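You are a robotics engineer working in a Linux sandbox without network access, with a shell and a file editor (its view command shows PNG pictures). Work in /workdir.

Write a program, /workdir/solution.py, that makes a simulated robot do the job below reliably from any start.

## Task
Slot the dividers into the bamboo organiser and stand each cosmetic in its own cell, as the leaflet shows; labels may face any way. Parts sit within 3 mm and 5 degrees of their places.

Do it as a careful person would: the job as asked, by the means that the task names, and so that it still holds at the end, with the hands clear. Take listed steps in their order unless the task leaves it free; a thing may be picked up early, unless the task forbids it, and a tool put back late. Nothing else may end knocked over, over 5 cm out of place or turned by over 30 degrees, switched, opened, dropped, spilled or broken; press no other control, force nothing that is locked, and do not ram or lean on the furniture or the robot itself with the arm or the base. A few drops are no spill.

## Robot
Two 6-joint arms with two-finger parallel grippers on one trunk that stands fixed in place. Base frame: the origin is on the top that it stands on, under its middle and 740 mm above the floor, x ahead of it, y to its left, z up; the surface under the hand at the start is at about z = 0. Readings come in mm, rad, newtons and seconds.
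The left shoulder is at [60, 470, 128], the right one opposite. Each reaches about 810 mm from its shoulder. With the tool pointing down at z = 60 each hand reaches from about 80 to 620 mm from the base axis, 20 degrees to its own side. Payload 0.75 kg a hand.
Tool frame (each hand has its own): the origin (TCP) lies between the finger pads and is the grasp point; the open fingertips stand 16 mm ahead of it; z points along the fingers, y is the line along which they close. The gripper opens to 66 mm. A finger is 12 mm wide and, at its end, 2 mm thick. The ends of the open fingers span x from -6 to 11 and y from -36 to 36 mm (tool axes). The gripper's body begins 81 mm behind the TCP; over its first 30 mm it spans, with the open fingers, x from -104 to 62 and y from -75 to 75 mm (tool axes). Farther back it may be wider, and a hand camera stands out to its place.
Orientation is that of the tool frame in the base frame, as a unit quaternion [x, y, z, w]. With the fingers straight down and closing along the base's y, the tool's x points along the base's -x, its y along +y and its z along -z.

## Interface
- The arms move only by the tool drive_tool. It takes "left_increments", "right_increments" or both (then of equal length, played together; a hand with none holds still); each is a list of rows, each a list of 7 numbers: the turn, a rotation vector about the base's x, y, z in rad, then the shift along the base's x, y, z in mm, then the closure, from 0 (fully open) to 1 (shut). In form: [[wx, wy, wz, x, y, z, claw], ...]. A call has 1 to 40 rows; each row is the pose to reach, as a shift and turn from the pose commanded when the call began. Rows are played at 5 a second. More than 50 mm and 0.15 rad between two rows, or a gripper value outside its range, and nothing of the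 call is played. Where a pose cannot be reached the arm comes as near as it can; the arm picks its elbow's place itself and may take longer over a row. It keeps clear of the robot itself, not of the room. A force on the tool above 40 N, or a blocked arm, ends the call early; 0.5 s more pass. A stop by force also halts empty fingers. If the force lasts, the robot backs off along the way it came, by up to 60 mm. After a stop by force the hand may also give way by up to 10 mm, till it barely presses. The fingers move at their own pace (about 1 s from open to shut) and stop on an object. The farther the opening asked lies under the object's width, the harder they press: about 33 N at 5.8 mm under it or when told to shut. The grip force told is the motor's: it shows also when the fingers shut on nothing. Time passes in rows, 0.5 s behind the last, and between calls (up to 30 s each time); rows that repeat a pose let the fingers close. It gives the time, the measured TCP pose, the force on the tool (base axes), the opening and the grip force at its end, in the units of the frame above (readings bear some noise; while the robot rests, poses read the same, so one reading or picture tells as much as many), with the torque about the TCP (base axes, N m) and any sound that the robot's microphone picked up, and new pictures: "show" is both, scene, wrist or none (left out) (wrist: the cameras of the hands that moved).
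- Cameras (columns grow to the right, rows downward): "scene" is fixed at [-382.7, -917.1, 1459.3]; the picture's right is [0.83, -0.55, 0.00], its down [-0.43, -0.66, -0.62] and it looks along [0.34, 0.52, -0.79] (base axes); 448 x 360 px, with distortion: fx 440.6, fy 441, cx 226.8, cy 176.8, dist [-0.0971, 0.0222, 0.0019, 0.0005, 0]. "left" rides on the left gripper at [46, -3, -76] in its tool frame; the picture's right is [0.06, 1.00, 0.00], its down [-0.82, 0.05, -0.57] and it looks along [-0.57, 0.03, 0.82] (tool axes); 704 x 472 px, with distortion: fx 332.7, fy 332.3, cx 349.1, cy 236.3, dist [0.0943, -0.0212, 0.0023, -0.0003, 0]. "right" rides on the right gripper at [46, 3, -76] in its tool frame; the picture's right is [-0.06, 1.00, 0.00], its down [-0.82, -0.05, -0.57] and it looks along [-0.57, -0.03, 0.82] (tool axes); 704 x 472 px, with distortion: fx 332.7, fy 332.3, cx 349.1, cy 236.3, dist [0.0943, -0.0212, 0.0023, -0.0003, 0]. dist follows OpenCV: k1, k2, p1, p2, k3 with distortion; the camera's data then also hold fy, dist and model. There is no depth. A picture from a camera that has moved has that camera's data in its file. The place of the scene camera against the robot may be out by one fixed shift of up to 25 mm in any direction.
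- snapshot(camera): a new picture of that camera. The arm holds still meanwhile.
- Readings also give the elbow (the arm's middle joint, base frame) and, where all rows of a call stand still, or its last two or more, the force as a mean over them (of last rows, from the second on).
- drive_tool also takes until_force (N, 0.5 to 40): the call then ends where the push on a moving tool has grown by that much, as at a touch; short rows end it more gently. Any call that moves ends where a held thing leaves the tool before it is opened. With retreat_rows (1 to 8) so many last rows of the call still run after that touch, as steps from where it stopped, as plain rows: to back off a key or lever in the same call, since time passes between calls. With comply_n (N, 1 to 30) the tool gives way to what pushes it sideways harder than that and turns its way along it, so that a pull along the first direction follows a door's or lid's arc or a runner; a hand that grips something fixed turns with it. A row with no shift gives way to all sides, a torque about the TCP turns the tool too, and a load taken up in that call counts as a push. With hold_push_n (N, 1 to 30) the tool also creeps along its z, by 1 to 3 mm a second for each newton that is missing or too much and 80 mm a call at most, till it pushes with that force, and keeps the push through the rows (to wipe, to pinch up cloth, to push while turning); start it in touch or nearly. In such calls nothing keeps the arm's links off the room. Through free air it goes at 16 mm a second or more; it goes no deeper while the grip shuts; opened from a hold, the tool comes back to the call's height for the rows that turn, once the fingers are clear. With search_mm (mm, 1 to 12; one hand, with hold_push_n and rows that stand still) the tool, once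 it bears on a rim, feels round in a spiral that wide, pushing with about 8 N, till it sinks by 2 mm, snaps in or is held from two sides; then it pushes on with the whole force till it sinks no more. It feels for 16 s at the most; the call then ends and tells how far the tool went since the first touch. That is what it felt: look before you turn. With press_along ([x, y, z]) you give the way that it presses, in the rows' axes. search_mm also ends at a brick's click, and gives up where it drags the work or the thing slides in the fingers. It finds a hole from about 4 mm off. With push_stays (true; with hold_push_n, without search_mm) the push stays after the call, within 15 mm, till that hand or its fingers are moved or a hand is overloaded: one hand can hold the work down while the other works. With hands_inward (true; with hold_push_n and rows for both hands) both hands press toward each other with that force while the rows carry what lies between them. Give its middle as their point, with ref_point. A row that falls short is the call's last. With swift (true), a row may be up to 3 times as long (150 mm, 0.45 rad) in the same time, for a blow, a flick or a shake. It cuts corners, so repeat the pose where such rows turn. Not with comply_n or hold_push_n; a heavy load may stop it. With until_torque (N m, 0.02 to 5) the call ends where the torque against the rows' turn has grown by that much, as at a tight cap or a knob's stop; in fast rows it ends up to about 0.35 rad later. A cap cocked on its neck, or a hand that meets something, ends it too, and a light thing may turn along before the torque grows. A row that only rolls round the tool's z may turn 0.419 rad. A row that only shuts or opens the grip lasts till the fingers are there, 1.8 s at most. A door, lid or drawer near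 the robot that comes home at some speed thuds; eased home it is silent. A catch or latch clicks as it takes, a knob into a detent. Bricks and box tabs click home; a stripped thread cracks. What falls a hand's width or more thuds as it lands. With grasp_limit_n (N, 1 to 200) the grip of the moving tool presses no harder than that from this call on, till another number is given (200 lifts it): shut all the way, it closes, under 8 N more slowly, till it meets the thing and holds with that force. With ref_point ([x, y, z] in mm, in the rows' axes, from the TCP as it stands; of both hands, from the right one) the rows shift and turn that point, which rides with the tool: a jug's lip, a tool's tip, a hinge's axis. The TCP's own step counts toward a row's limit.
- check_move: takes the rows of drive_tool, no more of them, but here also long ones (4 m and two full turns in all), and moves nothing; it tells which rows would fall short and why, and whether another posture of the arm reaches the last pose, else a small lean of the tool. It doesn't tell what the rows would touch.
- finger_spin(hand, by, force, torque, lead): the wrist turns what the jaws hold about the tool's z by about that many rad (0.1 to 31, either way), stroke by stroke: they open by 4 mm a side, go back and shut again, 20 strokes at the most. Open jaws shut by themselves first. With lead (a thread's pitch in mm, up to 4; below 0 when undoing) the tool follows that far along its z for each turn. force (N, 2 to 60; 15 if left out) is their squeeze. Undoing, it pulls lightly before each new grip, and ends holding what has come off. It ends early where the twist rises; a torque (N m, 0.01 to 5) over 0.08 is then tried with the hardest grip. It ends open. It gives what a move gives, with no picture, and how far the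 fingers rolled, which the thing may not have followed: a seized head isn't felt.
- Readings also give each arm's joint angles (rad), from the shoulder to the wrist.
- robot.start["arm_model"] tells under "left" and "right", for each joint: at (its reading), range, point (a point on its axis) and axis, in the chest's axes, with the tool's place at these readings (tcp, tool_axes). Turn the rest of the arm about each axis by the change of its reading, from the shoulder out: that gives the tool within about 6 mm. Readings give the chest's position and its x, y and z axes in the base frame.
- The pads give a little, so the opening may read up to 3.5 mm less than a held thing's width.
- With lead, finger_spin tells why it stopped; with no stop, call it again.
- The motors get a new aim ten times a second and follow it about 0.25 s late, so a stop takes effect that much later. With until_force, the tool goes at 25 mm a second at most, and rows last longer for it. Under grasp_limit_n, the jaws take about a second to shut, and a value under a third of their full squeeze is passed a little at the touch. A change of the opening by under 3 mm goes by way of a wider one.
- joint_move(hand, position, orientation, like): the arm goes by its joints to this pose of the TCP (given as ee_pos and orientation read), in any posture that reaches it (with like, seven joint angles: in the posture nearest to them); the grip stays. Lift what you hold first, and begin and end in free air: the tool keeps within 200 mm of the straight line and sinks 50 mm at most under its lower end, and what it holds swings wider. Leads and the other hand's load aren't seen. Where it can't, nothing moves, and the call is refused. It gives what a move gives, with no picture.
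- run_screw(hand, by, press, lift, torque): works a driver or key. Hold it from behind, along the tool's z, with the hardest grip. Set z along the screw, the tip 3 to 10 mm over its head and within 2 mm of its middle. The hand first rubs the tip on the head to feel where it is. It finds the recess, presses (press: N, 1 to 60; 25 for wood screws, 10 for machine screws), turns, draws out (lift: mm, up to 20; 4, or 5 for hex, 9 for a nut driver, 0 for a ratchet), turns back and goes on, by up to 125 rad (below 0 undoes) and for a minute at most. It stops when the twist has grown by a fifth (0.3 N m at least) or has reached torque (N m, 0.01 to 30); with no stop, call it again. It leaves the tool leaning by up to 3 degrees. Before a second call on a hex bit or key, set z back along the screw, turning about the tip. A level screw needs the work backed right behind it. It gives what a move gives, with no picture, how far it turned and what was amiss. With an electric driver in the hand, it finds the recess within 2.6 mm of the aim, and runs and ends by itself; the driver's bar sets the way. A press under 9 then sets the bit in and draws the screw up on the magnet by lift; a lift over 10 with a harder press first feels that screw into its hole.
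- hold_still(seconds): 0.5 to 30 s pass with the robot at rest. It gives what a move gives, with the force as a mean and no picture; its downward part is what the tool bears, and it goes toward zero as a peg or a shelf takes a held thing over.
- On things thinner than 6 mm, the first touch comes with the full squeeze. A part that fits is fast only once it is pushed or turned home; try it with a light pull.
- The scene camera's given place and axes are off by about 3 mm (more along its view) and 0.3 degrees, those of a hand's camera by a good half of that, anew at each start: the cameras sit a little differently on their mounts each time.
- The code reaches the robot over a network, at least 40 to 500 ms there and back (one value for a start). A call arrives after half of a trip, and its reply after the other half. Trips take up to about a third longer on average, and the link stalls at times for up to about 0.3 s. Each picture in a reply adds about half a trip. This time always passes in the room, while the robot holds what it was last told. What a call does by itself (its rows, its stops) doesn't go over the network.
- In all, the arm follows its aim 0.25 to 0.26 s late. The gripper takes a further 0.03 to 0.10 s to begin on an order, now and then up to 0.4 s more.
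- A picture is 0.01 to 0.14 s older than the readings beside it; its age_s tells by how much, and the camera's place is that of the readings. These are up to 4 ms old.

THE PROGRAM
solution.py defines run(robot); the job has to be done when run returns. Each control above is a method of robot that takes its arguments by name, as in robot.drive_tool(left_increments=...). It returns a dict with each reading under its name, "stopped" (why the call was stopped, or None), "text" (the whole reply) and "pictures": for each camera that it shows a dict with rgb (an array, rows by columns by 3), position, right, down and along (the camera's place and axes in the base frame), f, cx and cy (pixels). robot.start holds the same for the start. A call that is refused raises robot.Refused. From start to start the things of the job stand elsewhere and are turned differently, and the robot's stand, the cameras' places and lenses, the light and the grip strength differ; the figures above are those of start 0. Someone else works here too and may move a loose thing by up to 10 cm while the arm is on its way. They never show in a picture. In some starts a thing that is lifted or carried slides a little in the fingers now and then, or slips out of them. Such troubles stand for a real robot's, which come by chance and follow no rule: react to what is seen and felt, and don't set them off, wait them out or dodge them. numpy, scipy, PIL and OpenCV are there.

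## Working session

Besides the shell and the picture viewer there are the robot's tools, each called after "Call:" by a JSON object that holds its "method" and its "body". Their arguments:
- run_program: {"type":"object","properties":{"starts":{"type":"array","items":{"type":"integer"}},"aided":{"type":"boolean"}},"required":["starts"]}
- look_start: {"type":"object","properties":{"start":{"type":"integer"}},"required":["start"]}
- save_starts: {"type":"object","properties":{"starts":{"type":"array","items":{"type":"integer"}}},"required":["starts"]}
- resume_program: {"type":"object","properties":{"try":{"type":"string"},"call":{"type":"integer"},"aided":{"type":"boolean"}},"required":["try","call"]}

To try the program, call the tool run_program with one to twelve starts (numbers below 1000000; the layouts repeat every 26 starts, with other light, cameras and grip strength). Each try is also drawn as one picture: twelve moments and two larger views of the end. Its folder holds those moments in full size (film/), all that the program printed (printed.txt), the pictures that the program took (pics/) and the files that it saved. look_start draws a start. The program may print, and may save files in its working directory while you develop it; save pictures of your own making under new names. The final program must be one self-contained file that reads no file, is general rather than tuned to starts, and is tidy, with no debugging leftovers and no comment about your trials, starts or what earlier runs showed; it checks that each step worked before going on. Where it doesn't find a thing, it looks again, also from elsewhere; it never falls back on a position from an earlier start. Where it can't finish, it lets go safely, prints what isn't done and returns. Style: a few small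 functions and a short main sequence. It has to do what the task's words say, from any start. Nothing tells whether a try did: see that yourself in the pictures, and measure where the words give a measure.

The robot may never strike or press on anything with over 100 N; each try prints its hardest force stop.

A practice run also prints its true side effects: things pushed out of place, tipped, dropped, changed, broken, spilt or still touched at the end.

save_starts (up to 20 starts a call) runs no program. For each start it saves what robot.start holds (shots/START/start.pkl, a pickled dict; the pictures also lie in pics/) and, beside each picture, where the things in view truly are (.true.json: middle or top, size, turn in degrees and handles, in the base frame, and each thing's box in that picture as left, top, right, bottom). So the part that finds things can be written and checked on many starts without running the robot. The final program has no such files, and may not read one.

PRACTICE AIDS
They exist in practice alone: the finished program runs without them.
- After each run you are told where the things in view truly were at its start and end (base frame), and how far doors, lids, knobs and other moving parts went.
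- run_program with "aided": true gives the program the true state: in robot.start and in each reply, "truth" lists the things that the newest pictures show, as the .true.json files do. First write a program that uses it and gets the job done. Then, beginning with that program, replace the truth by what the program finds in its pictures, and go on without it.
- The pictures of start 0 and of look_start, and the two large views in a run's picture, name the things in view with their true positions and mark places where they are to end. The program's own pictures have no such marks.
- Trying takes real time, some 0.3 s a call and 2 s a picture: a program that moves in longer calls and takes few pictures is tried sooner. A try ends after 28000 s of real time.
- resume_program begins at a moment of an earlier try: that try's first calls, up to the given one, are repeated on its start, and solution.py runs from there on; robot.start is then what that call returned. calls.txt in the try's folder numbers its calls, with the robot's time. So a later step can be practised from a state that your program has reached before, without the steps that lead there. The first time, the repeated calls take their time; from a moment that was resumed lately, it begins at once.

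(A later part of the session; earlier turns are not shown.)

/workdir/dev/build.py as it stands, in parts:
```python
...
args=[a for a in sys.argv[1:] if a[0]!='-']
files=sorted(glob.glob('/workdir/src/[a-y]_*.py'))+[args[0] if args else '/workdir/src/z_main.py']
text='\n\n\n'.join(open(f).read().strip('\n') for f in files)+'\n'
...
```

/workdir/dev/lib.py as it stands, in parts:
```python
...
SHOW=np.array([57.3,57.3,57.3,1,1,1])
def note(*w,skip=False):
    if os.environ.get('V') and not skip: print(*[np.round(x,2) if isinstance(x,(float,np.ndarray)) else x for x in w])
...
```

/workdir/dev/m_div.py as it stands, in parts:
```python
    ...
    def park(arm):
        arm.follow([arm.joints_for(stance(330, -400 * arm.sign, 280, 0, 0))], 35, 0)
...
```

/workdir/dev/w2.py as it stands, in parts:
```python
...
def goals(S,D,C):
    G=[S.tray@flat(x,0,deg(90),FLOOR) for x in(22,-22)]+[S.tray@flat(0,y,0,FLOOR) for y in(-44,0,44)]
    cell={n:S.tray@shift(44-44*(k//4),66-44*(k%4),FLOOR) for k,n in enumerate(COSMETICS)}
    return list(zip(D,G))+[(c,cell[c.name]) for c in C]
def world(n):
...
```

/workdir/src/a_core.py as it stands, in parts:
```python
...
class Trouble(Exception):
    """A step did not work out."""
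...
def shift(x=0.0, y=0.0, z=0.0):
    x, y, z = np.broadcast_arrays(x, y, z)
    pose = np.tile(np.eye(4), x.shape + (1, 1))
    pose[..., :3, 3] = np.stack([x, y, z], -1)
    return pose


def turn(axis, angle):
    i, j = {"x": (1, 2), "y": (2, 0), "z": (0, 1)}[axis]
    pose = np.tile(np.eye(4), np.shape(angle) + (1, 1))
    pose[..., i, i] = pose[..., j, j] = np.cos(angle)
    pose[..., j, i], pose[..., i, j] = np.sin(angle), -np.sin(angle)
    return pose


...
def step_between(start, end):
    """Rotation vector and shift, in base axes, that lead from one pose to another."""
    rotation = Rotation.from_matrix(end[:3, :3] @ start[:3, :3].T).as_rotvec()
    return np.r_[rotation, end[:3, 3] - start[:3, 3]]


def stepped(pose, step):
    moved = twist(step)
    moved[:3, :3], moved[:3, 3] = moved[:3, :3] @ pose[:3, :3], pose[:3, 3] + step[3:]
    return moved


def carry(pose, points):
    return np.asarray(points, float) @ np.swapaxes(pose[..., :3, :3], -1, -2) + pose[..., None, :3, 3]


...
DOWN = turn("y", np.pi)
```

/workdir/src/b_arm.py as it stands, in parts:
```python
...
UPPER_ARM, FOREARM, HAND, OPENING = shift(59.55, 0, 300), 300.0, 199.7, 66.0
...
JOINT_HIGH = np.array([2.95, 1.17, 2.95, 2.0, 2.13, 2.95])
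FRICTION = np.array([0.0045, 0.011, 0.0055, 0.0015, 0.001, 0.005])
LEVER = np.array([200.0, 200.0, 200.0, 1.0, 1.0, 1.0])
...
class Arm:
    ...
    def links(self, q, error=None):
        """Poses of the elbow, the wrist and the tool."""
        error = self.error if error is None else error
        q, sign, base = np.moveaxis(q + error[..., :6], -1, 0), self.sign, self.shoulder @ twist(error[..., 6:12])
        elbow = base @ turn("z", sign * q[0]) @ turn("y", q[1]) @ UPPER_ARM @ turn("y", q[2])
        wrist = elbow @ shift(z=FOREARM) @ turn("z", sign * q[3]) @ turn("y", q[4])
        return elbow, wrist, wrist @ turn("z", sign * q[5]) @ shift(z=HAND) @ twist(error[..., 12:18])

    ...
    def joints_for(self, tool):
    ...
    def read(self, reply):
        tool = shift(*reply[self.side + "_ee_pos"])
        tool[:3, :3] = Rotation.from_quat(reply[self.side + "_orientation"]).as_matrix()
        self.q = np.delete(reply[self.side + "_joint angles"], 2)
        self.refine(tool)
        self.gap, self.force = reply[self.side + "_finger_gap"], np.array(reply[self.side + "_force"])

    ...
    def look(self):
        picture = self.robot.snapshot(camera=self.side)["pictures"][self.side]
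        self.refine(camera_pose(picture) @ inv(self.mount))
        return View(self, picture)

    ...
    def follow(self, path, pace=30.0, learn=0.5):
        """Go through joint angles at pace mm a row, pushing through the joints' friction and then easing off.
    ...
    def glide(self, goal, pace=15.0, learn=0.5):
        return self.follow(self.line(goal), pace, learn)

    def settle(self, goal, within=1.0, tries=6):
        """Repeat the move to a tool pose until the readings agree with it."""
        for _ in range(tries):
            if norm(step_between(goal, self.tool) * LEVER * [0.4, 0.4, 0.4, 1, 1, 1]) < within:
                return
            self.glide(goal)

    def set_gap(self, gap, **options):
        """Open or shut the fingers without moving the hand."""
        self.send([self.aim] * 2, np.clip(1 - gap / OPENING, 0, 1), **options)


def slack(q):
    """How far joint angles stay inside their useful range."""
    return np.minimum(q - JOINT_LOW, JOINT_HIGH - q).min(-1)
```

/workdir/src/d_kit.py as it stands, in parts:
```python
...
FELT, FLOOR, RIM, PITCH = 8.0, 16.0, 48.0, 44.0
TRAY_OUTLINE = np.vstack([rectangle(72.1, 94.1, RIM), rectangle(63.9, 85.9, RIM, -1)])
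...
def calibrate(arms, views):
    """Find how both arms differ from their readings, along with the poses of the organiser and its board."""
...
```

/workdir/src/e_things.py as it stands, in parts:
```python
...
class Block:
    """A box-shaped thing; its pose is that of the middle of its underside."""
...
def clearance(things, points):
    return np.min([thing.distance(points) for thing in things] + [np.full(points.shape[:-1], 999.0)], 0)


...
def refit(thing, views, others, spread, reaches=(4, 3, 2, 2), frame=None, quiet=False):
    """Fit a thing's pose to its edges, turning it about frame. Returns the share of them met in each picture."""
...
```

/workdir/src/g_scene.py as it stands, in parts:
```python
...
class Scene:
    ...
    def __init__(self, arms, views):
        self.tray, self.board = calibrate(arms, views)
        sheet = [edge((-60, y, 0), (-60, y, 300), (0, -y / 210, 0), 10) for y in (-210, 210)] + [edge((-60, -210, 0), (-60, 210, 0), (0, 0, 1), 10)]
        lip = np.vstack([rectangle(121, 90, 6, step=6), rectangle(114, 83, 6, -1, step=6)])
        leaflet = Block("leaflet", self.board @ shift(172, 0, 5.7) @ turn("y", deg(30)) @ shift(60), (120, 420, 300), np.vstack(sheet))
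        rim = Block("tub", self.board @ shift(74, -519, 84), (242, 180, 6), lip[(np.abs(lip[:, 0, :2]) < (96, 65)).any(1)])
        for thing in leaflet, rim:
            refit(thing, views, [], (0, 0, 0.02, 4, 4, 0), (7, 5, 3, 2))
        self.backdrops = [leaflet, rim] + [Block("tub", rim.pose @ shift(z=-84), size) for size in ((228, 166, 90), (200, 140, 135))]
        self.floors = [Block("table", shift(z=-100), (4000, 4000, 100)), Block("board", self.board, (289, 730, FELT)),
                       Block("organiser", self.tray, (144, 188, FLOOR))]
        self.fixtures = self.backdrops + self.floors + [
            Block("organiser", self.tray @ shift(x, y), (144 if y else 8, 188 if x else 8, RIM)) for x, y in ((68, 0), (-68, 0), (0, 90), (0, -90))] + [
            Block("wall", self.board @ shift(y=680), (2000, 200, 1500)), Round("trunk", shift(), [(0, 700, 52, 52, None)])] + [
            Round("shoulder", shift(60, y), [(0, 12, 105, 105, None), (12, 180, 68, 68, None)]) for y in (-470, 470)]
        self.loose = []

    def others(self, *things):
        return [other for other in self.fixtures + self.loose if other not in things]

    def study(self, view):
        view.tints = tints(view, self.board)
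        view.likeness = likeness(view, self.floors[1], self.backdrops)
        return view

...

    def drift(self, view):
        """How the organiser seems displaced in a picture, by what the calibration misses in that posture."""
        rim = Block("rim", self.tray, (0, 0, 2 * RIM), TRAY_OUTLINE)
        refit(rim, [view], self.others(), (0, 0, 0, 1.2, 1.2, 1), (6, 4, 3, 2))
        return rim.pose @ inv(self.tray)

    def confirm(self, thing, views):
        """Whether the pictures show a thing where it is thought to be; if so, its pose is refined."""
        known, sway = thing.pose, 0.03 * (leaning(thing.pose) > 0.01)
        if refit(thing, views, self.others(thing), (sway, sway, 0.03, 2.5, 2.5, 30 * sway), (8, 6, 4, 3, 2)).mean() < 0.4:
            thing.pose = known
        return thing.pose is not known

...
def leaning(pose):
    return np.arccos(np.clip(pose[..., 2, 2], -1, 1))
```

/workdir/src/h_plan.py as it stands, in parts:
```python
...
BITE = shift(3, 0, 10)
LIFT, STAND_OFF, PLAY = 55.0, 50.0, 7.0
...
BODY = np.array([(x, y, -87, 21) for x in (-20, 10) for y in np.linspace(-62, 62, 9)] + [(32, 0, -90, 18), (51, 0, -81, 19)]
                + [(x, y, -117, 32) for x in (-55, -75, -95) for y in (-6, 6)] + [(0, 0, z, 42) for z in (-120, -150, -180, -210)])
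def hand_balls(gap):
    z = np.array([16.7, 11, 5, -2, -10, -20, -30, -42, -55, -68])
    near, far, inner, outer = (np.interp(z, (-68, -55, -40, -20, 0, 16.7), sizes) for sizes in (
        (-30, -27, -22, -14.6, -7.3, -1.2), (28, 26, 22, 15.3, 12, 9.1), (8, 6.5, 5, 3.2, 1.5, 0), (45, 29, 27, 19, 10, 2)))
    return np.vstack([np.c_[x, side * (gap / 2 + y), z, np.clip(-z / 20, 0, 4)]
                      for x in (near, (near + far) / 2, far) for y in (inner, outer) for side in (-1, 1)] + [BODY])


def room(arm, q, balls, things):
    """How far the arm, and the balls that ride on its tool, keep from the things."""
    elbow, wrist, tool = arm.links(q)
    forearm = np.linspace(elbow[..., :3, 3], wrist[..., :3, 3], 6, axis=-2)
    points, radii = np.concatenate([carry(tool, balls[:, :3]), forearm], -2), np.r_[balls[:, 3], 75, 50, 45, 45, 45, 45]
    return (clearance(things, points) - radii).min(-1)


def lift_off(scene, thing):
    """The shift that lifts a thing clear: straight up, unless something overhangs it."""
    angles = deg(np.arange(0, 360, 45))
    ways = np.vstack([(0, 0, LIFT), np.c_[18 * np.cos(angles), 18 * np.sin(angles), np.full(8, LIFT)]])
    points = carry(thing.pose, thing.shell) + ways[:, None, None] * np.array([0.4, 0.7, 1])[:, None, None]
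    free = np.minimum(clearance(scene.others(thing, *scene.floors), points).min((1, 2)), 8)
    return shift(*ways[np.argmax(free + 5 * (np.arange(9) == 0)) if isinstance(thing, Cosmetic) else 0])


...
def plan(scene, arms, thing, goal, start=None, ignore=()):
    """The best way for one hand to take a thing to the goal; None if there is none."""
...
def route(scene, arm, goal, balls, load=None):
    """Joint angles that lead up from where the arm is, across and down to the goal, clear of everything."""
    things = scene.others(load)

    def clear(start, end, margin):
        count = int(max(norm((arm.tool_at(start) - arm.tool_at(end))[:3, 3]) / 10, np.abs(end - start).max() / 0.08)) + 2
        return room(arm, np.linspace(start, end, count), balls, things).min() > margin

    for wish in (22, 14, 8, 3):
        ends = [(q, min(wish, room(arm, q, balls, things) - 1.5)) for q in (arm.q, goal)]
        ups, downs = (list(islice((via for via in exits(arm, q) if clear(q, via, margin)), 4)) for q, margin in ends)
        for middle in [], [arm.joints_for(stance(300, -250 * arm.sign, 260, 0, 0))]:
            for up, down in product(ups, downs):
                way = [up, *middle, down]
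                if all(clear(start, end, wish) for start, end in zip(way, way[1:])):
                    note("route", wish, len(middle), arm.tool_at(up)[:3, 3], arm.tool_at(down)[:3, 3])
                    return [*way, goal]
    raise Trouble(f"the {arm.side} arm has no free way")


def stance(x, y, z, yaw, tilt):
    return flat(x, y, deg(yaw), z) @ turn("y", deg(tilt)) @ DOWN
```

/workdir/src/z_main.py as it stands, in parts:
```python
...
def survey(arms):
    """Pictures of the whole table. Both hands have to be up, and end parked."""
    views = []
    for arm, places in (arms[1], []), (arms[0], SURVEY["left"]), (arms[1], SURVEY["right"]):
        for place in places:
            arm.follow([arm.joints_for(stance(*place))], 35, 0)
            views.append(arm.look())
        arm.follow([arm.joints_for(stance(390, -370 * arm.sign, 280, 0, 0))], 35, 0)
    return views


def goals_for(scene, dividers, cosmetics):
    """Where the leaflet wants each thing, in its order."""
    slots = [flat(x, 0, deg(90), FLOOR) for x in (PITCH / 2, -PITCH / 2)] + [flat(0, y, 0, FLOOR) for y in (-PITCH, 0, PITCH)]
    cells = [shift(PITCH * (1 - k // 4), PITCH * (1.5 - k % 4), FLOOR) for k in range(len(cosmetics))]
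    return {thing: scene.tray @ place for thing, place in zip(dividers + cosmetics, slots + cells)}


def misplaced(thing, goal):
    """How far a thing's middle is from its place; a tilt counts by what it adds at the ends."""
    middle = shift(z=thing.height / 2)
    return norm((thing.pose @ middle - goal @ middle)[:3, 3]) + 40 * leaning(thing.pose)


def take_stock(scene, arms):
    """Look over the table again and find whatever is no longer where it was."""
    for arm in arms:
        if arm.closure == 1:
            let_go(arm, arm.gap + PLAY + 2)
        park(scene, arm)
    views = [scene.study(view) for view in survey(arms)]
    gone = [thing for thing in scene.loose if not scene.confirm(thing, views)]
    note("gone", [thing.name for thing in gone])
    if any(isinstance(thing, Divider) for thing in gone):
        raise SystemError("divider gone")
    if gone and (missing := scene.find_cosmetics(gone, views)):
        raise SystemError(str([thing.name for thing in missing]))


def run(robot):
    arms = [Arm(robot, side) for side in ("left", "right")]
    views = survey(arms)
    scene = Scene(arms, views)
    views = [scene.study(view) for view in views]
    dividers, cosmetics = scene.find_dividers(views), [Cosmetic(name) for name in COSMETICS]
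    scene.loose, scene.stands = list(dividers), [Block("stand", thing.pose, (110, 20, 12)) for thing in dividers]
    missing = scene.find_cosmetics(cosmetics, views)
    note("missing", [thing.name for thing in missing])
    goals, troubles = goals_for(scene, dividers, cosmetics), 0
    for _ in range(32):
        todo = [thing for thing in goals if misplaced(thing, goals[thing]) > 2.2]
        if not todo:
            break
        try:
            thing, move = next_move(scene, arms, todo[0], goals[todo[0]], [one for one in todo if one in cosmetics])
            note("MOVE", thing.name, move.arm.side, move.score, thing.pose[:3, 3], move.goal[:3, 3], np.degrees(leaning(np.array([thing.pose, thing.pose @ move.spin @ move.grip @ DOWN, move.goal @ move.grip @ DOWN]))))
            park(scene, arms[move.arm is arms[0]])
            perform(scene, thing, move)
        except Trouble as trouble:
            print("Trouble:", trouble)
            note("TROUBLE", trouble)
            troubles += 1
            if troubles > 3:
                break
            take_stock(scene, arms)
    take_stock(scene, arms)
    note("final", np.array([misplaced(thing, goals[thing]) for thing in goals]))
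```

```bash
cd /workdir && python - <<'E'
def sub(p,old,new):
    s=open(p).read(); assert old in s,(p,old); open(p,'w').write(s.replace(old,new))
sub('src/b_arm.py',"[0.0045, 0.011, 0.0055, 0.0015, 0.001, 0.005]","[0.0052, 0.0128, 0.0075, 0.002, 0.002, 0.0055]")
p='src/g_scene.py'; s=open(p).read()
a=s.index("    def drift(");b=s.index("    def confirm(")
s=s[:a]+'''    def track(self, views):
        """Follow the organiser, which slides when it is nudged, with all that it holds. Returns its displacement."""
        rim = Block("rim", self.tray, (0, 0, 2 * RIM), TRAY_OUTLINE)
        if refit(rim, views, self.others(), (0, 0, 0.01, 1.5, 1.5, 0.7), (8, 6, 4, 3, 2)).mean() < 0.3:
            return np.eye(4)
        moved = shift(z=-rim.pose[2, 3]) @ rim.pose @ inv(self.tray)
        for thing in self.others():
            if thing.name == "organiser" or norm((inv(self.tray) @ thing.pose)[:3, 3] / (64, 86, 8) - (0, 0, 2), np.inf) < 1:
                thing.pose = moved @ thing.pose
        self.tray = moved @ self.tray
        return moved

'''+s[b:]
s=s.replace("        self.tray, self.board = calibrate(arms, views)\n","        self.arms, (self.tray, self.board) = arms, calibrate(arms, views)\n")
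s=s.replace('''    def study(self, view):''','''    def partner(self, arm):
        return self.arms[arm is self.arms[0]]

    def study(self, view):''')
open(p,'w').write(s)
p='src/h_plan.py'; s=open(p).read()
a=s.index("def room(");b=s.index("def lift_off(")
s=s[:a]+'''def arm_balls(arm, q, balls):
    """Centres and radii of the balls that ride on the tool, and of those that stand for the forearm."""
    elbow, wrist, tool = arm.links(q)
    forearm = np.linspace(elbow[..., :3, 3], wrist[..., :3, 3], 6, axis=-2)
    return np.concatenate([carry(tool, balls[:, :3]), forearm], -2), np.r_[balls[:, 3], 75, 50, 45, 45, 45, 45]


def room(arm, q, balls, things):
    """How far the arm, and the balls that ride on its tool, keep from the things."""
    centres, radii = arm_balls(arm, q, balls)
    return (clearance(things, centres) - radii).min(-1)


class Limb:
    """An arm at rest, as an obstacle for the other one."""

    def __init__(self, arm):
        self.centres, self.radii = arm_balls(arm, arm.q, np.vstack([BODY, [(0, y, z, 28) for y in (-35, 35) for z in (-45, -8)]]))

    def distance(self, points):
        return (norm(points[..., None, :] - self.centres, axis=-1) - self.radii).min(-1)


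'''+s[b:]
s=s.replace("    things = scene.others(load)\n","    things = scene.others(load) + [Limb(scene.partner(arm))]\n")
open(p,'w').write(s)
E
cat > src/i_handle.py <<'E'
# ---------------------------------------------------------------- handling

def travel(scene, arm, tool, gap=None, load=None):
    """Take the hand up, across and down to a pose; with a gap, the fingers go to it once they are up."""
    balls = hand_balls(gap or arm.gap)
    if load:
        balls = np.vstack([balls, np.c_[carry(inv(arm.tool) @ load.pose, load.shell), np.zeros(len(load.shell))]])
    way = route(scene, arm, arm.joints_for(tool), balls, load)
    if gap and abs(gap - arm.gap) > 1:
        arm.follow([way.pop(0)], 30, 0)
        arm.closure = 1 - gap / OPENING
    arm.follow(way, 30, 0)


def parking(arm):
    return stance(390, -370 * arm.sign, 280, 0, 0)


def stand_by(scene, arm, watch=False):
    """Take an idle hand out of the way, or to where its camera sees into the organiser from the side."""
    rest = scene.tray @ stance(-165, -195 * arm.sign, 190, 50 * arm.sign, -10) if watch else parking(arm)
    if norm(step_between(rest, arm.tool) * LEVER) > 40:
        travel(scene, arm, rest, OPENING)


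class Transfer:
    """One hand taking one thing to the goal of a move. held is the thing's pose in the tool's frame."""

    def __init__(self, scene, thing, move):
        self.scene, self.thing, self.move, self.arm = scene, thing, move, move.arm
        self.seat, self.held = inv(scene.tray) @ move.goal, inv(move.grip)

    @property
    def goal(self):
        return self.scene.tray @ self.seat

    def tool_for(self, offset):
        """Where the tool has to be for the thing to have this offset from its goal, in the goal's axes."""
        return self.goal @ offset @ inv(self.held)

    def above(self, height):
        return shift(z=height) @ self.tool_for(np.eye(4))

    def holding(self):
        return max(self.move.width - 6, 1.5) < self.arm.gap < self.move.width + 3

    def between_pads(self, held):
        """The nearest way of holding in which the thing lies flat between the pads."""
        nominal = inv(self.move.grip)
        return stepped(nominal, step_between(nominal, held) * [0, 1, 0, 1, 0, 1])

    def take(self):
        """Look at the thing from close by, grip it and lift it."""
        scene, thing, move, arm = self.scene, self.thing, self.move, self.arm
        grip = move.spin @ move.grip
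        travel(scene, arm, thing.pose @ grip @ shift(z=-STAND_OFF), move.width + 2 * PLAY)
        if not scene.confirm(thing, [arm.look()]):
            raise Trouble(f"the {thing.name} is not where it was")
        arm.glide(thing.pose @ grip, 10)
        arm.settle(thing.pose @ grip, 1.8)
        arm.set_gap(0)
        note("gripped", thing.name, arm.gap, move.width, step_between(thing.pose @ grip, arm.tool) * SHOW, arm.force)
        if not self.holding():
            raise Trouble(f"the fingers missed the {thing.name}")
        self.held = self.between_pads(inv(arm.tool) @ thing.pose @ move.spin)
        arm.glide(move.lift @ arm.tool, 9, 0)

    def bring(self):
        """Carry the thing to above its goal."""
        self.thing.pose = self.arm.tool @ self.held
        travel(self.scene, self.arm, self.above(LIFT), load=self.thing)
        self.thing.pose = self.arm.tool @ self.held

    def inspect(self, view):
        """See how the thing sits in the fingers, in which it may have slid or turned."""
        thing, bite, found = self.thing, self.arm.tool @ BITE, []
        for angle, across, along in product((0, -1, 1, -2, 2), (0, -1, 1), (0, 1)):
            thing.pose = bite @ shift(3 * across, 0, 4 * along) @ turn("y", 0.1 * angle) @ inv(BITE) @ self.held
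            share = refit(thing, [view], self.scene.others(thing), (0.005, 0.06, 0.005, 2, 0.3, 2), (9, 6, 4, 3, 2), bite, quiet=True)[0]
            found.append((share - 0.01 * (abs(angle) + abs(across) + along), thing.pose))
        share, pose = max(found, key=lambda one: one[0])
        note("in hand", thing.name, share, found[0][0], step_between(np.eye(4), inv(bite) @ pose @ inv(self.held) @ BITE) * SHOW, self.arm.gap)
        if share > 0.35:
            self.held = inv(self.arm.tool) @ pose
        thing.pose = self.arm.tool @ self.held

    def stand_down(self):
        """Let a cosmetic down on its goal. Returns whether it got there."""
        arm, view = self.arm, self.arm.look()
        self.inspect(view)
        self.scene.track([view])
        for height, within in (42, 3), (6, 1.2):
            arm.glide(self.above(height), 7)
            arm.settle(self.above(height), within)
        note("above", step_between(self.above(0), arm.tool) * SHOW, arm.force)
        arm.glide(self.above(-2), 3, 0)
        note("down", step_between(self.above(0), arm.tool) * SHOW, arm.force)
        return arm.tool[2, 3] < self.above(5)[2, 3]

    def watch(self):
        """Measure the divider against the organiser with the other hand's camera."""
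        self.thing.pose, view = self.arm.tool @ self.held, self.scene.partner(self.arm).look()
        self.held = inv(self.arm.tool) @ self.scene.track([view]) @ self.arm.tool @ self.held
        self.inspect(view)
        note("watched", step_between(self.goal, self.thing.pose) * SHOW)

    def slot_in(self):
        """Dip one end of a divider into its groove, push it to the wall, level it and press it home. Returns whether it went."""
        arm, thing = self.arm, self.thing
        self.held = self.between_pads(self.held)
        self.scene.track([arm.look()])
        self.watch()
        along, height, dip = np.array([(-1.8, 43, 7.5), (-1.4, 37, 7.5), (2.4, 35, 7.5), (2.2, 25, 0)]).T
        ways = [self.tool_for(shift(side * along, 0, height) @ turn("y", side * dip / thing.half[0])) for side in (-1, 1)]
        way = max(ways, key=lambda tools: slack(arm.joints_for(tools)).min())
        arm.glide(way[0], 7)
        arm.settle(way[0], 1)
        for tool in way[1:]:
            note("slot", step_between(self.goal, arm.tool @ self.held) * SHOW, arm.force)
            arm.glide(tool, 3, 0)
        note("slot", step_between(self.goal, arm.tool @ self.held) * SHOW, arm.force)
        self.watch()
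        if carry(thing.pose, thing.shell[[0, -3]])[:, 2].max() > RIM - 2.5:
            return False
        arm.glide(self.above(-4), 3, 0)
        note("home", step_between(self.goal, arm.tool @ self.held) * SHOW, arm.force)
        return arm.tool[2, 3] < self.above(2.5)[2, 3]

    def release(self):
        """Let go, draw back and see where the thing has stayed."""
        arm, thing = self.arm, self.thing
        arm.glide(shift(z=-0.5) @ arm.tool, 3, 0)
        let_go(arm, self.move.width + PLAY + 2)
        thing.pose, view = self.goal, arm.look()
        self.scene.track([view])
        seen = self.scene.confirm(thing, [view])
        note("PLACED", thing.name, seen, step_between(self.goal, thing.pose) * SHOW)
        if not seen:
            raise Trouble(f"the {thing.name} has not stayed where it was put")

    def perform(self):
        divider = isinstance(self.thing, Divider)
        stand_by(self.scene, self.scene.partner(self.arm), divider)
        self.take()
        self.bring()
        for _ in range(5):
            if not self.holding():
                raise Trouble(f"the {self.thing.name} has slipped out")
            if self.slot_in() if divider else self.stand_down():
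                return self.release()
            note("BLOCKED")
            self.arm.glide(shift(z=self.above(LIFT)[2, 3] - self.arm.tool[2, 3]) @ self.arm.tool, 7, 0)
        raise SystemError("blocked")


def let_go(arm, gap):
    arm.set_gap(gap)
    arm.glide(arm.tool @ shift(z=-STAND_OFF), 9, 0)
E
python - <<'E'
def sub(p,old,new):
    s=open(p).read(); assert old in s,(p,old); open(p,'w').write(s.replace(old,new))
p='/workdir/src/z_main.py'
sub(p,"stance(390, -370 * arm.sign, 280, 0, 0))], 35","parking(arm))], 35")
sub(p,"def goals_for(scene, dividers, cosmetics):\n    \"\"\"Where the leaflet wants each thing, in its order.","def seats_for(dividers, cosmetics):\n    \"\"\"Where in the organiser the leaflet wants each thing, in its order.")
sub(p,"{thing: scene.tray @ place for thing, place in zip(dividers + cosmetics, slots + cells)}","dict(zip(dividers + cosmetics, slots + cells))")
sub(p,"        park(scene, arm)\n","        stand_by(scene, arm)\n")
sub(p,"    gone = [","    scene.track(views)\n    gone = [")
sub(p,"goals, troubles = goals_for(scene, dividers, cosmetics), 0","seats, troubles = seats_for(dividers, cosmetics), 0")
sub(p,"        todo = [thing for thing in goals if","        goals = {thing: scene.tray @ seat for thing, seat in seats.items()}\n        todo = [thing for thing in goals if")
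sub(p,"            park(scene, arms[move.arm is arms[0]])\n            perform(scene, thing, move)\n","            Transfer(scene, thing, move).perform()\n")
sub(p,"misplaced(thing, goals[thing]) for thing in goals]))","misplaced(thing, scene.tray @ seats[thing]) for thing in goals]))")
E
cd dev; export OMP_NUM_THREADS=1 OPENBLAS_NUM_THREADS=1; cat > w3.py <<'E'
from w2 import *
import lib
for n in (5,3,0,2):
    arms,S,D,C=world(n); L,R=arms; R.q=R.joints_for(S.tray@stance(-165,-195,190,50,-10)); L.q=L.joints_for(parking(L)); print(n,slack(R.q),room(R,R.q,hand_balls(66),S.others()))
    lib.note=lambda *w,**k: print(w[1:3],end=' ') if w[0]=='route' else None
    for th,goal in goals(S,D,C)[:5]:
        m=plan(S,[L],th,goal); tool=th.pose@m.spin@m.grip; end=m.goal@m.grip
        route(S,L,L.joints_for(tool@shift(z=-STAND_OFF)),hand_balls(m.width+14)); L.q=L.joints_for(m.lift@tool)
        load=carry(inv(tool)@th.pose,th.shell); route(S,L,L.joints_for(shift(z=LIFT)@end),np.vstack([hand_balls(m.width),np.c_[load,0*load[:,0]]]),th)
        L.q=L.joints_for(end@shift(z=-STAND_OFF)); th.pose=m.goal
        print(round(m.score),inv(m.grip)[:3,3],round(np.degrees(leaning(end@DOWN))),[round(float(room(L,L.joints_for(shift(z=z)@end),hand_balls(18),[Limb(R)]))) for z in (0,55,150)])
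print(D[0].shell[[0,-3]])
E
python w3.py; cd ..; python dev/build.py
```

```text
5 0.8064808368523368 108.46710408866463
(14, 0) (22, 0) 42 [25.  0. 29.] 0 [152, 140, 123]
(22, 0) (22, 0) 42 [-19.   0.  29.] 0 [122, 87, 45]
(22, 0) (22, 0) 33 [-35.06   0.    36.  ] 10 [49, 28, 33]
(22, 0) (22, 0) 34 [ 3.  0. 29.] 0 [122, 108, 90]
(22, 0) (22, 0) 34 [ 3.  0. 29.] 0 [151, 139, 106]
3 0.8708828768977264 84.65778734509635
(22, 0) (22, 0) 42 [25.  0. 29.] 0 [117, 104, 68]
(22, 0) (22, 0) 42 [25.  0. 29.] 0 [126, 113, 104]
(22, 0) (22, 0) 34 [ 3.  0. 29.] 0 [93, 77, 66]
(22, 0) (22, 0) 34 [ 3.  0. 29.] 0 [122, 108, 86]
(22, 0) (22, 0) 34 [ 3.  0. 29.] 0 [155, 143, 116]
0 0.8700034481266428 85.28721465097868
(22, 0) (22, 0) 42 [25.  0. 29.] 0 [152, 140, 123]
(22, 0) (22, 0) 42 [25.  0. 29.] 0 [126, 114, 104]
(22, 0) (22, 0) 34 [ 3.  0. 29.] 0 [88, 72, 27]
(22, 0) (22, 0) 34 [ 3.  0. 29.] 0 [118, 104, 68]
(22, 0) (22, 0) 34 [ 3.  0. 29.] 0 [151, 139, 106]
2 0.8804654317111142 107.230578616387
(22, 0) (22, 0) 40 [25.  0. 29.] 0 [117, 103, 62]
(22, 0) (22, 0) 42 [25.  0. 29.] 0 [126, 114, 104]
(22, 0) (22, 0) 34 [45.  0. 29.] 0 [63, 45, 23]
(22, 0) (22, 0) 34 [ 3.  0. 29.] 0 [122, 108, 86]
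(22, 0) (22, 0) 34 [ 3.  0. 29.] 0 [154, 142, 116]
[[-85.5   0.    0. ]
 [ 85.5   0.    0. ]]
1291 lines
```

Call:
{"method": "run_program", "body": {"starts": [3,0,5,7]}}

```text
start 3: the program ran to its end; ended at 2357 s after 883 calls; force stops 0; side effects: none; picture: runs/015_start3/film.png
truly, at the start (base frame, mm): long divider middle [253.0, 313.0, 26.0], turned -90.0 degrees; long divider middle [307.0, 313.0, 26.0], turned -90.0 degrees; short divider middle [361.0, 313.0, 26.0], turned -90.0 degrees; short divider middle [415.0, 313.0, 26.0], turned -90.0 degrees; short divider middle [469.0, 313.0, 26.0], turned -90.0 degrees; primer bottle middle [465.0, 116.0, 58.0], turned -138.0 degrees; face mist middle [221.0, -313.0, 54.0], turned -44.0 degrees; lip gloss middle [397.0, -247.0, 57.0], turned -90.0 degrees; kabuki brush middle [479.0, -313.0, 46.0], turned 121.0 degrees; red lipstick middle [117.0, -218.0, 38.0], turned -98.0 degrees; pink lipstick middle [412.0, -314.0, 38.0], turned -87.0 degrees; orange lipstick middle [400.0, -186.0, 46.0], turned 49.0 degrees; blush stick middle [430.0, -96.0, 43.0], turned -34.0 degrees; blue nail varnish middle [268.0, -192.0, 45.0], turned -5.0 degrees; green nail varnish middle [125.0, -156.0, 37.0], turned -68.0 degrees; yellow nail varnish middle [494.0, -29.0, 45.0], turned 45.0 degrees
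truly, at the end (base frame, mm): long divider middle [366.0, 67.0, 34.0], turned 90.0 degrees; long divider middle [322.0, 68.0, 34.0], turned -90.0 degrees; short divider middle [344.0, 24.0, 34.0], turned -180.0 degrees; short divider middle [344.0, 67.0, 34.0], turned 0.0 degrees; short divider middle [344.0, 112.0, 34.0], turned 180.0 degrees; primer bottle middle [389.0, 132.0, 66.0], turned -139.0 degrees; face mist middle [390.0, 91.0, 70.0], turned 107.0 degrees; lip gloss middle [387.0, 47.0, 65.0], turned -165.0 degrees; kabuki brush middle [387.0, 3.0, 62.0], turned -28.0 degrees; red lipstick middle [342.0, 134.0, 54.0], turned 156.0 degrees; pink lipstick middle [337.0, 89.0, 54.0], turned 49.0 degrees; orange lipstick middle [400.0, -186.0, 46.0], turned 49.0 degrees; blush stick middle [430.0, -96.0, 43.0], turned -34.0 degrees; blue nail varnish middle [268.0, -192.0, 45.0], turned -5.0 degrees; green nail varnish middle [125.0, -156.0, 37.0], turned -68.0 degrees; yellow nail varnish middle [494.0, -29.0, 45.0], turned 45.0 degrees
Trouble: the kabuki brush is not where it was
Trouble: the kabuki brush has not stayed where it was put
Trouble: the red lipstick has not stayed where it was put
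Trouble: the pink lipstick has not stayed where it was put
calls 883 pics 217 cpu 70 real 2543

start 0: the program ran to its end; ended at 1188 s after 549 calls; force stops 0; side effects: none; picture: runs/015_start0/film.png
truly, at the start (base frame, mm): long divider middle [203.0, 263.0, 26.0], turned -90.0 degrees; long divider middle [257.0, 263.0, 26.0], turned -90.0 degrees; short divider middle [311.0, 263.0, 26.0], turned -90.0 degrees; short divider middle [365.0, 263.0, 26.0], turned -90.0 degrees; short divider middle [419.0, 263.0, 26.0], turned -90.0 degrees; primer bottle middle [329.0, -229.0, 58.0], turned 86.0 degrees; face mist middle [216.0, -402.0, 54.0], turned 23.0 degrees; lip gloss middle [347.0, -297.0, 57.0], turned -90.0 degrees; kabuki brush middle [116.0, -39.0, 46.0], turned -19.0 degrees; red lipstick middle [108.0, -104.0, 38.0], turned 119.0 degrees; pink lipstick middle [157.0, 74.0, 38.0], turned 67.0 degrees; orange lipstick middle [188.0, 123.0, 46.0], turned -39.0 degrees; blush stick middle [247.0, -174.0, 43.0], turned -34.0 degrees; blue nail varnish middle [97.0, -261.0, 14.0], turned -93.0 degrees; green nail varnish middle [432.0, -302.0, 45.0], turned 120.0 degrees; yellow nail varnish middle [333.0, -151.0, 45.0], turned 14.0 degrees
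truly, at the end (base frame, mm): long divider middle [316.0, 22.0, 34.0], turned -89.0 degrees; long divider middle [272.0, 21.0, 34.0], turned -89.0 degrees; short divider middle [294.0, 21.0, 34.0], turned 1.0 degrees; short divider middle [295.0, -23.0, 34.0], turned 1.0 degrees; short divider middle [294.0, 66.0, 34.0], turned 1.0 degrees; primer bottle middle [337.0, 89.0, 66.0], turned -108.0 degrees; face mist middle [337.0, 45.0, 70.0], turned -156.0 degrees; lip gloss middle [338.0, 1.0, 65.0], turned -24.0 degrees; kabuki brush middle [338.0, -44.0, 62.0], turned 55.0 degrees; red lipstick middle [293.0, 86.0, 54.0], turned -136.0 degrees; pink lipstick middle [302.0, 53.0, 54.0], turned -140.0 degrees; orange lipstick middle [188.0, 123.0, 46.0], turned -39.0 degrees; blush stick middle [247.0, -174.0, 43.0], turned -34.0 degrees; blue nail varnish middle [97.0, -261.0, 14.0], turned -93.0 degrees; green nail varnish middle [432.0, -302.0, 45.0], turned 120.0 degrees; yellow nail varnish middle [333.0, -151.0, 45.0], turned 14.0 degrees
Trouble: the lip gloss is not where it was
Trouble: the lip gloss is not where it was
Trouble: the lip gloss is not where it was
Trouble: the pink lipstick has not stayed where it was put
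calls 549 pics 144 cpu 58 real 1286

start 5: the program ran to its end; ended at 814 s after 313 calls; force stops 1, the hardest at 40 N; side effects: none; picture: runs/015_start5/film.png
truly, at the start (base frame, mm): long divider middle [203.0, 213.0, 26.0], turned -90.0 degrees; long divider middle [257.0, 213.0, 26.0], turned -90.0 degrees; short divider middle [311.0, 213.0, 26.0], turned -90.0 degrees; short divider middle [365.0, 213.0, 26.0], turned -90.0 degrees; short divider middle [419.0, 213.0, 26.0], turned -90.0 degrees; primer bottle middle [442.0, -336.0, 58.0], turned -132.0 degrees; face mist middle [405.0, -158.0, 62.0], turned -117.0 degrees; lip gloss middle [347.0, -347.0, 57.0], turned -90.0 degrees; kabuki brush middle [116.0, 12.0, 46.0], turned 14.0 degrees; red lipstick middle [285.0, -349.0, 46.0], turned 45.0 degrees; pink lipstick middle [231.0, -452.0, 38.0], turned 140.0 degrees; orange lipstick middle [177.0, -412.0, 38.0], turned 174.0 degrees; blush stick middle [224.0, -245.0, 43.0], turned 121.0 degrees; blue nail varnish middle [288.0, -421.0, 37.0], turned 76.0 degrees; green nail varnish middle [292.0, -180.0, 45.0], turned 2.0 degrees; yellow nail varnish middle [406.0, -74.0, 45.0], turned -173.0 degrees
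truly, at the end (base frame, mm): long divider middle [324.0, -17.0, 34.0], turned 92.0 degrees; long divider middle [280.0, -18.0, 34.0], turned 92.0 degrees; short divider middle [304.0, -62.0, 34.0], turned -180.0 degrees; short divider middle [302.0, -18.0, 34.0], turned -1.0 degrees; short divider middle [301.0, 26.0, 34.0], turned 179.0 degrees; primer bottle middle [348.0, 16.0, 67.0], turned 3.0 degrees; face mist middle [405.0, -158.0, 62.0], turned -117.0 degrees; lip gloss middle [347.0, -347.0, 57.0], turned -90.0 degrees; kabuki brush middle [116.0, 12.0, 46.0], turned 14.0 degrees; red lipstick middle [285.0, -349.0, 46.0], turned 45.0 degrees; pink lipstick middle [231.0, -452.0, 38.0], turned 140.0 degrees; orange lipstick middle [177.0, -412.0, 38.0], turned 174.0 degrees; blush stick middle [224.0, -245.0, 43.0], turned 121.0 degrees; blue nail varnish middle [288.0, -421.0, 37.0], turned 76.0 degrees; green nail varnish middle [292.0, -180.0, 45.0], turned 2.0 degrees; yellow nail varnish middle [406.0, -74.0, 45.0], turned -173.0 degrees
Trouble: the right arm stopped short (stopped in row 3 (right hand): the force on the tool passed its limit at 40 N (the readings are from after the stop); the commanded pose is now the measured one)
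"solution.py", line 1227, in run
    take_stock(scene, arms)
    ~~~~~~~~~~^^^^^^^^^^^^^
  File "solution.py", line 1197, in take_stock
    raise SystemError("divider gone")
SystemError: divider gone

calls 313 pics 74 cpu 27 real 901

start 7: the program ran to its end; ended at 1680 s after 776 calls; force stops 0; side effects: none; picture: runs/015_start7/film.png
truly, at the start (base frame, mm): long divider middle [203.0, 313.0, 26.0], turned -90.0 degrees; long divider middle [257.0, 313.0, 26.0], turned -90.0 degrees; short divider middle [311.0, 313.0, 26.0], turned -90.0 degrees; short divider middle [365.0, 313.0, 26.0], turned -90.0 degrees; short divider middle [419.0, 313.0, 26.0], turned -90.0 degrees; face mist middle [446.0, 48.0, 62.0], turned 73.0 degrees; lip gloss middle [347.0, -247.0, 57.0], turned -90.0 degrees; kabuki brush middle [178.0, 122.0, 54.0], turned 111.0 degrees; red lipstick middle [455.0, -4.0, 46.0], turned 53.0 degrees; pink lipstick middle [327.0, -190.0, 46.0], turned 25.0 degrees; orange lipstick middle [225.0, -106.0, 46.0], turned -34.0 degrees; blush stick middle [334.0, -332.0, 35.0], turned 82.0 degrees; blue nail varnish middle [303.0, -69.0, 45.0], turned -77.0 degrees; green nail varnish middle [67.0, -133.0, 37.0], turned 108.0 degrees; yellow nail varnish middle [392.0, -265.0, 45.0], turned 124.0 degrees; bamboo organiser middle [295.0, 68.0, 28.0], turned -90.0 degrees
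truly, at the end (base frame, mm): long divider middle [326.0, 54.0, 34.0], turned -95.0 degrees; long divider middle [282.0, 58.0, 34.0], turned -95.0 degrees; short divider middle [301.0, 13.0, 34.0], turned 175.0 degrees; short divider middle [304.0, 56.0, 34.0], turned -5.0 degrees; short divider middle [307.0, 101.0, 34.0], turned 175.0 degrees; primer bottle middle [355.0, 122.0, 66.0], turned 69.0 degrees; face mist middle [350.0, 75.0, 70.0], turned 145.0 degrees; lip gloss middle [347.0, 31.0, 65.0], turned -139.0 degrees; kabuki brush middle [343.0, -12.0, 62.0], turned 167.0 degrees; red lipstick middle [294.0, 126.0, 62.0], turned 124.0 degrees; pink lipstick middle [327.0, -190.0, 46.0], turned 25.0 degrees; orange lipstick middle [225.0, -106.0, 46.0], turned -34.0 degrees; blush stick middle [334.0, -332.0, 35.0], turned 82.0 degrees; blue nail varnish middle [303.0, -69.0, 45.0], turned -77.0 degrees; green nail varnish middle [67.0, -133.0, 37.0], turned 108.0 degrees; yellow nail varnish middle [392.0, -265.0, 45.0], turned 123.0 degrees
Trouble: the red lipstick has not stayed where it was put
Trouble: the red lipstick has not stayed where it was put
 run
    take_stock(scene, arms)
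    ~~~~~~~~~~^^^^^^^^^^^^^
  File "solution.py", line 1199, in take_stock
    raise SystemError(str([thing.name for thing in missing]))
SystemError: ['red lipstick']

calls 776 pics 179 cpu 71 real 1887
```

```bash
cd /workdir && for r in 3 0 5 7; do echo "== $r"; grep -E "MOVE|BLOCKED|TROUBLE|PLACED|gone" runs/015_start$r/notes.txt | sed -E 's/ divider//; s/ +/ /g' | awk '{ if ($2=="MOVE") printf "\n%s %s %s %s", $1,$3,$4,$5; else if ($2=="PLACED") printf " ->%s %s %s %s", $(NF-7)$(NF-6),$(NF-3),$(NF-2),$(NF-1); else printf " %s", substr($0,1,60) }'; echo; done
```

```text
== 3

[36] long left 42.45 ->[0. 0.54 0.15 -0.
[66] long left 42.45 ->True[-0. -0.09 -0.3 -0.
[87] short left 34.98 [111] BLOCKED ->[0. -0.82 -0.57 -0.
[126] short left 34.91 ->[0. 4.11 -0.72 0.
[145] short left 32.10 ->[0. 4.11 -1.21 0.
[167] short left 32.22 [191] BLOCKED ->[0. 4. -1.13 0.
[206] short left 32.30 ->[0. 3.71 0. 0.
[230] short left 32.49 ->True[-0. 4.05 -1.2 0.
[258] short left 32.09 ->True[-0. 3.92 -0.1 0.
[281] short left 32.41 ->[0. 4.1 -0.44 0.
[303] short left 32.06 ->True[-0. 3.96 -1.29 0.
[325] short left 32.20 ->True[-0. 3.99 -1.26 0.
[346] short left 32.15 ->True[-0. 3.94 -0.7 0.
[366] short left 32.32 ->[0. 4.13 -0.34 0.
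[386] short left 31.95 [410] BLOCKED ->[0. -0.83 -1.23 -0.
[428] short left 34.84 ->True[-0. 4.39 -0.92 0.
[448] short left 31.78 ->[0. 4.75 0.68 0.
[469] short left 31.24 ->[0. 4.71 -0.79 0.
[496] short left 31.45 ->True[-0. 4.19 -0.21 0.
[518] short left 31.87 ->[0. -0.29 0.14 -0.
[540] primer left 42.35 ->True[-0. 1.2 -2.56 -0.
[559] primer left 42.35 ->True[-0. 0.4 -1.64 -0.
[574] face mist right ->[0. 0.91 0.5 0.
[594] lip gloss right ->True[-0. -0.43 1.4 -0.
[614] kabuki brush right [617] TROUBLE the kabuki brush is not where it was [655] gone []
[655] kabuki brush right ->False[ 0. -0. -0. [674] TROUBLE the kabuki brush has not stayed where it was p [712] gone []
[712] kabuki brush right ->True[-0. -0.52 0.67 0.
[735] red lipstick right ->lipstickFalse 0. -0. 0. [766] TROUBLE the red lipstick has not stayed where it was p [804] gone []
[804] red lipstick left ->True[-0. -1.72 0.49 0.
[821] pink lipstick right ->lipstickFalse -0. 0. 0. [845] TROUBLE the pink lipstick has not stayed where it was  [883] gone []
== 0

[36] long left 42.45 [58] BLOCKED ->True[-0. -0.1 -0.24 0.
[74] long left 42.45 ->[0. -0.5 0.38 0.
[103] short left 34.80 [130] BLOCKED [139] BLOCKED ->True[-0. 2.03 -0.54 -0.
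[154] short left 34.87 ->True[-0. 0.88 0.42 -0.
[183] short left 34.94 [202] BLOCKED ->True[-0. 1.71 -0.89 -0.
[221] primer right 37.90 ->True[-0. 1.35 0.72 0.
[244] face mist right ->True[-0. -0.19 1.49 0.
[266] lip gloss right [269] TROUBLE the lip gloss is not where it was [307] gone []
[307] lip gloss right [310] TROUBLE the lip gloss is not where it was [348] gone []
[348] primer left 42.35 ->True[-0. 0.47 0.65 0.
[364] lip gloss right [369] TROUBLE the lip gloss is not where it was [407] gone []
[407] lip gloss right ->[0. -1.28 -0.66 -0.
[425] kabuki brush right ->True[-0. -0.42 1. 0.
[444] red lipstick left ->[0. -3.64 -0.89 -0.
[464] red lipstick left ->True[-0. 0.49 -0.31 0.
[482] pink lipstick left ->lipstickFalse -0. 0. 0. [511] TROUBLE the pink lipstick has not stayed where it was  [549] gone ['pink lipstick']
== 5

[36] long left 42.45 ->True[-0. 0.38 -0.81 -0.
[64] long left 42.45 ->True[-0. 0.35 -0.4 0.
[90] short left 33.25 ->[0. 0.97 0.23 0.
[118] short left 34.72 ->True[-0. 4.22 -1.22 0.
[141] short left 31.82 ->True[-0. 4.09 -1.27 0.
[169] short left 31.97 ->True[-0. 4.34 -1.22 0.
[195] short right 31.61 ->True[-0. -0.84 1.13 0.
[222] short left 34.62 ->True[-0. -0.48 0.23 0.
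[250] primer right 40.52 [273] TROUBLE the right arm stopped short (stopped in row 3  [313] gone ['short', 'short divider', 'primer']  raise SystemError("divider gone") SystemError: gone
== 7

[36] long left 42.45 [54] BLOCKED ->[0. 0.24 -0.38 0.
[68] long left 42.45 ->[0. 0.35 -0.13 0.
[88] short left 34.67 ->True[-0. -1.39 -1.36 0.
[111] short left 34.60 ->[0. 4.27 -0.99 0.
[135] short left 31.62 ->[0. 4.02 1.2 0.
[156] short left 31.77 ->[0. 4.42 -1.08 0.
[181] short left 31.45 ->True[-0. 4.28 -0.46 0.
[202] short left 31.43 ->[0. 4.3 -0.57 0.
[223] short left 31.55 ->[0. -1.84 -1.22 0.
[246] short left 32.86 ->True[-0. 4.04 -1.18 0.
[273] short left 31.70 ->True[-0. 4.12 -0.36 0.
[295] short left 31.74 ->[0. 3.95 -1.12 0.
[319] short left 31.84 ->True[-0. 4.17 -1.13 0.
[343] short left 31.59 ->[0. -1.06 -0.52 0.
[365] short left 34.52 ->[0. 4.27 0.23 0.
[389] short left 31.37 ->True[-0. 4.17 -0.9 0.
[414] short left 31.58 ->[0. 4.05 -0.51 0.
[435] short left 31.67 ->[0. 3.97 -1.14 0.
[463] short left 31.81 ->[0. -0.53 -0.31 0.
[490] primer right 35.85 ->[0. -0.9 1.28 -0.
[511] face mist left ->True[-0. -0.4 -1.46 0.
[529] lip gloss right ->[0. -1.57 -1.35 -0.
[552] kabuki brush left ->[0. 0.93 -0.18 0.
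[570] red lipstick left ->[0. -0.97 -2.63 -0.
[587] red lipstick left ->False[ -0. 0. -0. [604] TROUBLE the red lipstick has not stayed where it was p [642] gone ['red lipstick']
[642] primer left 37.60 ->True[-0. -1.08 1.53 -0.
[662] lip gloss left ->True[-0. 0.87 -1.74 0.
[680] kabuki brush right ->True[-0. 0.03 2.55 0.
[698] kabuki brush right ->True[-0. 0.87 0.89 0.
[714] red lipstick left ->lipstickFalse 0. 0. 0. [738] TROUBLE the red lipstick has not stayed where it was p [776] gone ['red lipstick']
```

```bash
cd /workdir && f(){ awk -v a=$2 -v b=$3 '{n=substr($1,2)+0} n>=a&&n<=b' runs/$1/notes.txt | grep -v route | sed -E 's/ +/ /g; s/\[ /[/g; s/(refit [a-z ]+ \[[^]]*\]) \[[^]]*\]/\1/' | cut -c1-140; }; f 015_start3 541 559; echo ...; f 015_start3 614 617; echo ...; f 015_start3 656 674; echo ...; f 015_start3 736 766; echo ...;  f 015_start3 822 845; echo; f 015_start5 251 273; cd dev;  export OMP_NUM_THREADS=1 OPENBLAS_NUM_THREADS=1; grep -n snapshot ../runs/015_start3/calls.txt | awk '$1+0>540{printf "%d ", $1+0}' | cut -c1-400
```

```text
[544] refit primer [-0. -0. -0. -0.18 0.43 -0. ] [0.79]
[546] gripped primer 25.10 25.13 [0.05 0.06 -0.04 0.08 0.38 -0.62] [-3.7 4.5 0.1]
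[549] in hand primer 0.78 0.77 [0.15 -0.45 0. 0.92 0.02 -0.97] 25.10
[549] refit rim [0. 0. -0.09 0.42 0.16 -0.57] [0.83]
[554] above [0. 0.05 0.01 -0.64 -0.7 6.28] [-4.5 4.2 -2.4]
[555] down [-0.33 -0.27 -0.14 0.83 -2.36 0.51] [4.9 -4.8 5.4]
[559] refit rim [0. 0. 0.13 0.02 -0.23 -0.45] [0.83]
[559] refit primer [-0. -0. -0. 1.2 -2.56 -0. ] [0.71]
[559] PLACED primer True [-0. -0. -0. 1.2 -2.56 -0. ]
[559] MOVE primer left 42.35 [391.42 133.72 16. ] [390.21 136.28 16. ] [0. 0. 0.]
...
[614] refit rim [-0. -0. -0.09 0.1 -0.33 0.22] [0.92]
[614] refit lip gloss [-0. -0. 0. -0.43 1.4 -0. ] [0.47]
[614] PLACED lip gloss True [-0. -0. 0. -0.43 1.4 -0. ]
[614] MOVE kabuki brush right 40.65 [482.48 -310.72 0. ] [389.66 3.65 16. ] [0. 10. 10.]
[617] refit kabuki brush [0. 0. 0. -0.23 -0.36 0. ] [0.39]
[617] TROUBLE the kabuki brush is not where it was
...
[658] refit kabuki brush [0. 0. -0. -0.12 0.33 -0. ] [0.53]
[662] gripped kabuki brush 32.10 34.16 [0.43 -0.47 0.11 2.08 1.29 1.16] [5.3 2.5 0. ]
[666] in hand kabuki brush 0.44 0.44 [-0.49 1.3 -0.06 1.05 0.32 -2.58] 32.10
[666] refit rim [0. -0. 0.11 0.4 -0.44 0.28] [0.92]
[669] above [-0.1 0.36 0. 0.06 -0.02 5.36] [-3.3 -4.4 -2.5]
[670] down [0.61 -0.52 -0.26 2.59 1.54 2.39] [8.7 10.5 4.7]
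[674] refit rim [0. 0. -0.03 -0.21 0.06 0.21] [0.88]
[674] refit kabuki brush [0. -0. 0. -0.33 0.96 0. ] [0.29]
[674] PLACED kabuki brush False [0. 0. 0. -0. -0. 0.]
[674] TROUBLE the kabuki brush has not stayed where it was put
...
[738] refit red lipstick [-0. -0. 0. 0.7 0.13 0. ] [0.85]
[746] gripped red lipstick 21.10 21.60 [-0.1 0.15 -0.22 -0.43 0.44 -0.86] [3.2 1.4 0.3]
[750] in hand red lipstick 0.82 0.71 [0.2 7.14 0.14 1.29 -0.03 4.55] 21.00
[750] refit rim [-0. -0. -0.14 0.43 -0.58 0.29] [0.83]
[761] above [0.35 -0.13 0.32 0.13 1.41 8.46] [4. 11.3 1.1]
[762] down [0.33 0.14 -0.23 -0.22 0.13 0.42] [1.3 4.9 -0.3]
[766] refit rim [-0. -0. 0.04 -0.09 -0.17 0.25] [0.9]
[766] refit red lipstick [0. 0. 0. -1.09 -0.47 -0. ] [0.39]
[766] PLACED red lipstick False [-0. 0. 0. -0. 0. 0.]
[766] TROUBLE the red lipstick has not stayed where it was put
...
[826] refit pink lipstick [-0. -0. 0. -0.65 0.09 -0. ] [0.79]
[828] gripped pink lipstick 21.00 21.60 [0.05 -0.05 -0.17 -0.15 -0.46 -0.1 ] [-6.4 -3.3 0.1]
[831] in hand pink lipstick 0.79 0.00 [-0.02 11.65 -0.01 3.95 0.23 0.75] 21.00
[831] refit rim [0. 0. 0.06 0.47 -0.19 0.26] [0.88]
[840] above [0.19 -0.11 0.14 -0.95 1.24 5.74] [2.2 -3.5 -1.9]
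[841] down [0.42 -0.15 0.07 -1.25 1.71 0.56] [2.6 -1.5 0.6]
[845] refit rim [-0. -0. 0.01 -0.24 0.09 0.06] [0.85]
[845] refit pink lipstick [0. 0. 0. -0.34 1.11 0. ] [0.13]
[845] PLACED pink lipstick False [-0. 0. -0. 0. 0. 0.]
[845] TROUBLE the pink lipstick has not stayed where it was put

[255] refit primer [-0. 0. 0. 0.29 -0.57 -0. ] [0.81]
[260] gripped primer 24.70 25.13 [0. -0.14 -0.04 -0.07 0.11 1.07] [1.1 0.2 0.2]
[264] in hand primer 0.76 0.73 [0.33 -6.05 0.08 2.51 -0.06 -5.09] 24.70
[264] refit rim [-0. -0. -0.03 0.15 -0.62 0.38] [0.95]
[273] TROUBLE the right arm stopped short (stopped in row 3 (right hand): the force on the tool passed its limit at 40 N (the readings are f
544 549 559 562 567 574 579 585 594 597 603 614 617 622 624 626 628 630 632 634 638 640 642 644 646 648 650 652 654 658 666 674 679 681 683 685 687 689 691 695 697 699 701 703 705 707 709 711 715 722 735 738 750 766 771 773 775 777 779 781 783 787 789 791 793 795 797 799 801 803 807 812 821 826 831 845 850 852 854 856 858 860 862 866 868 870 872 874 876 878 880 882 
```

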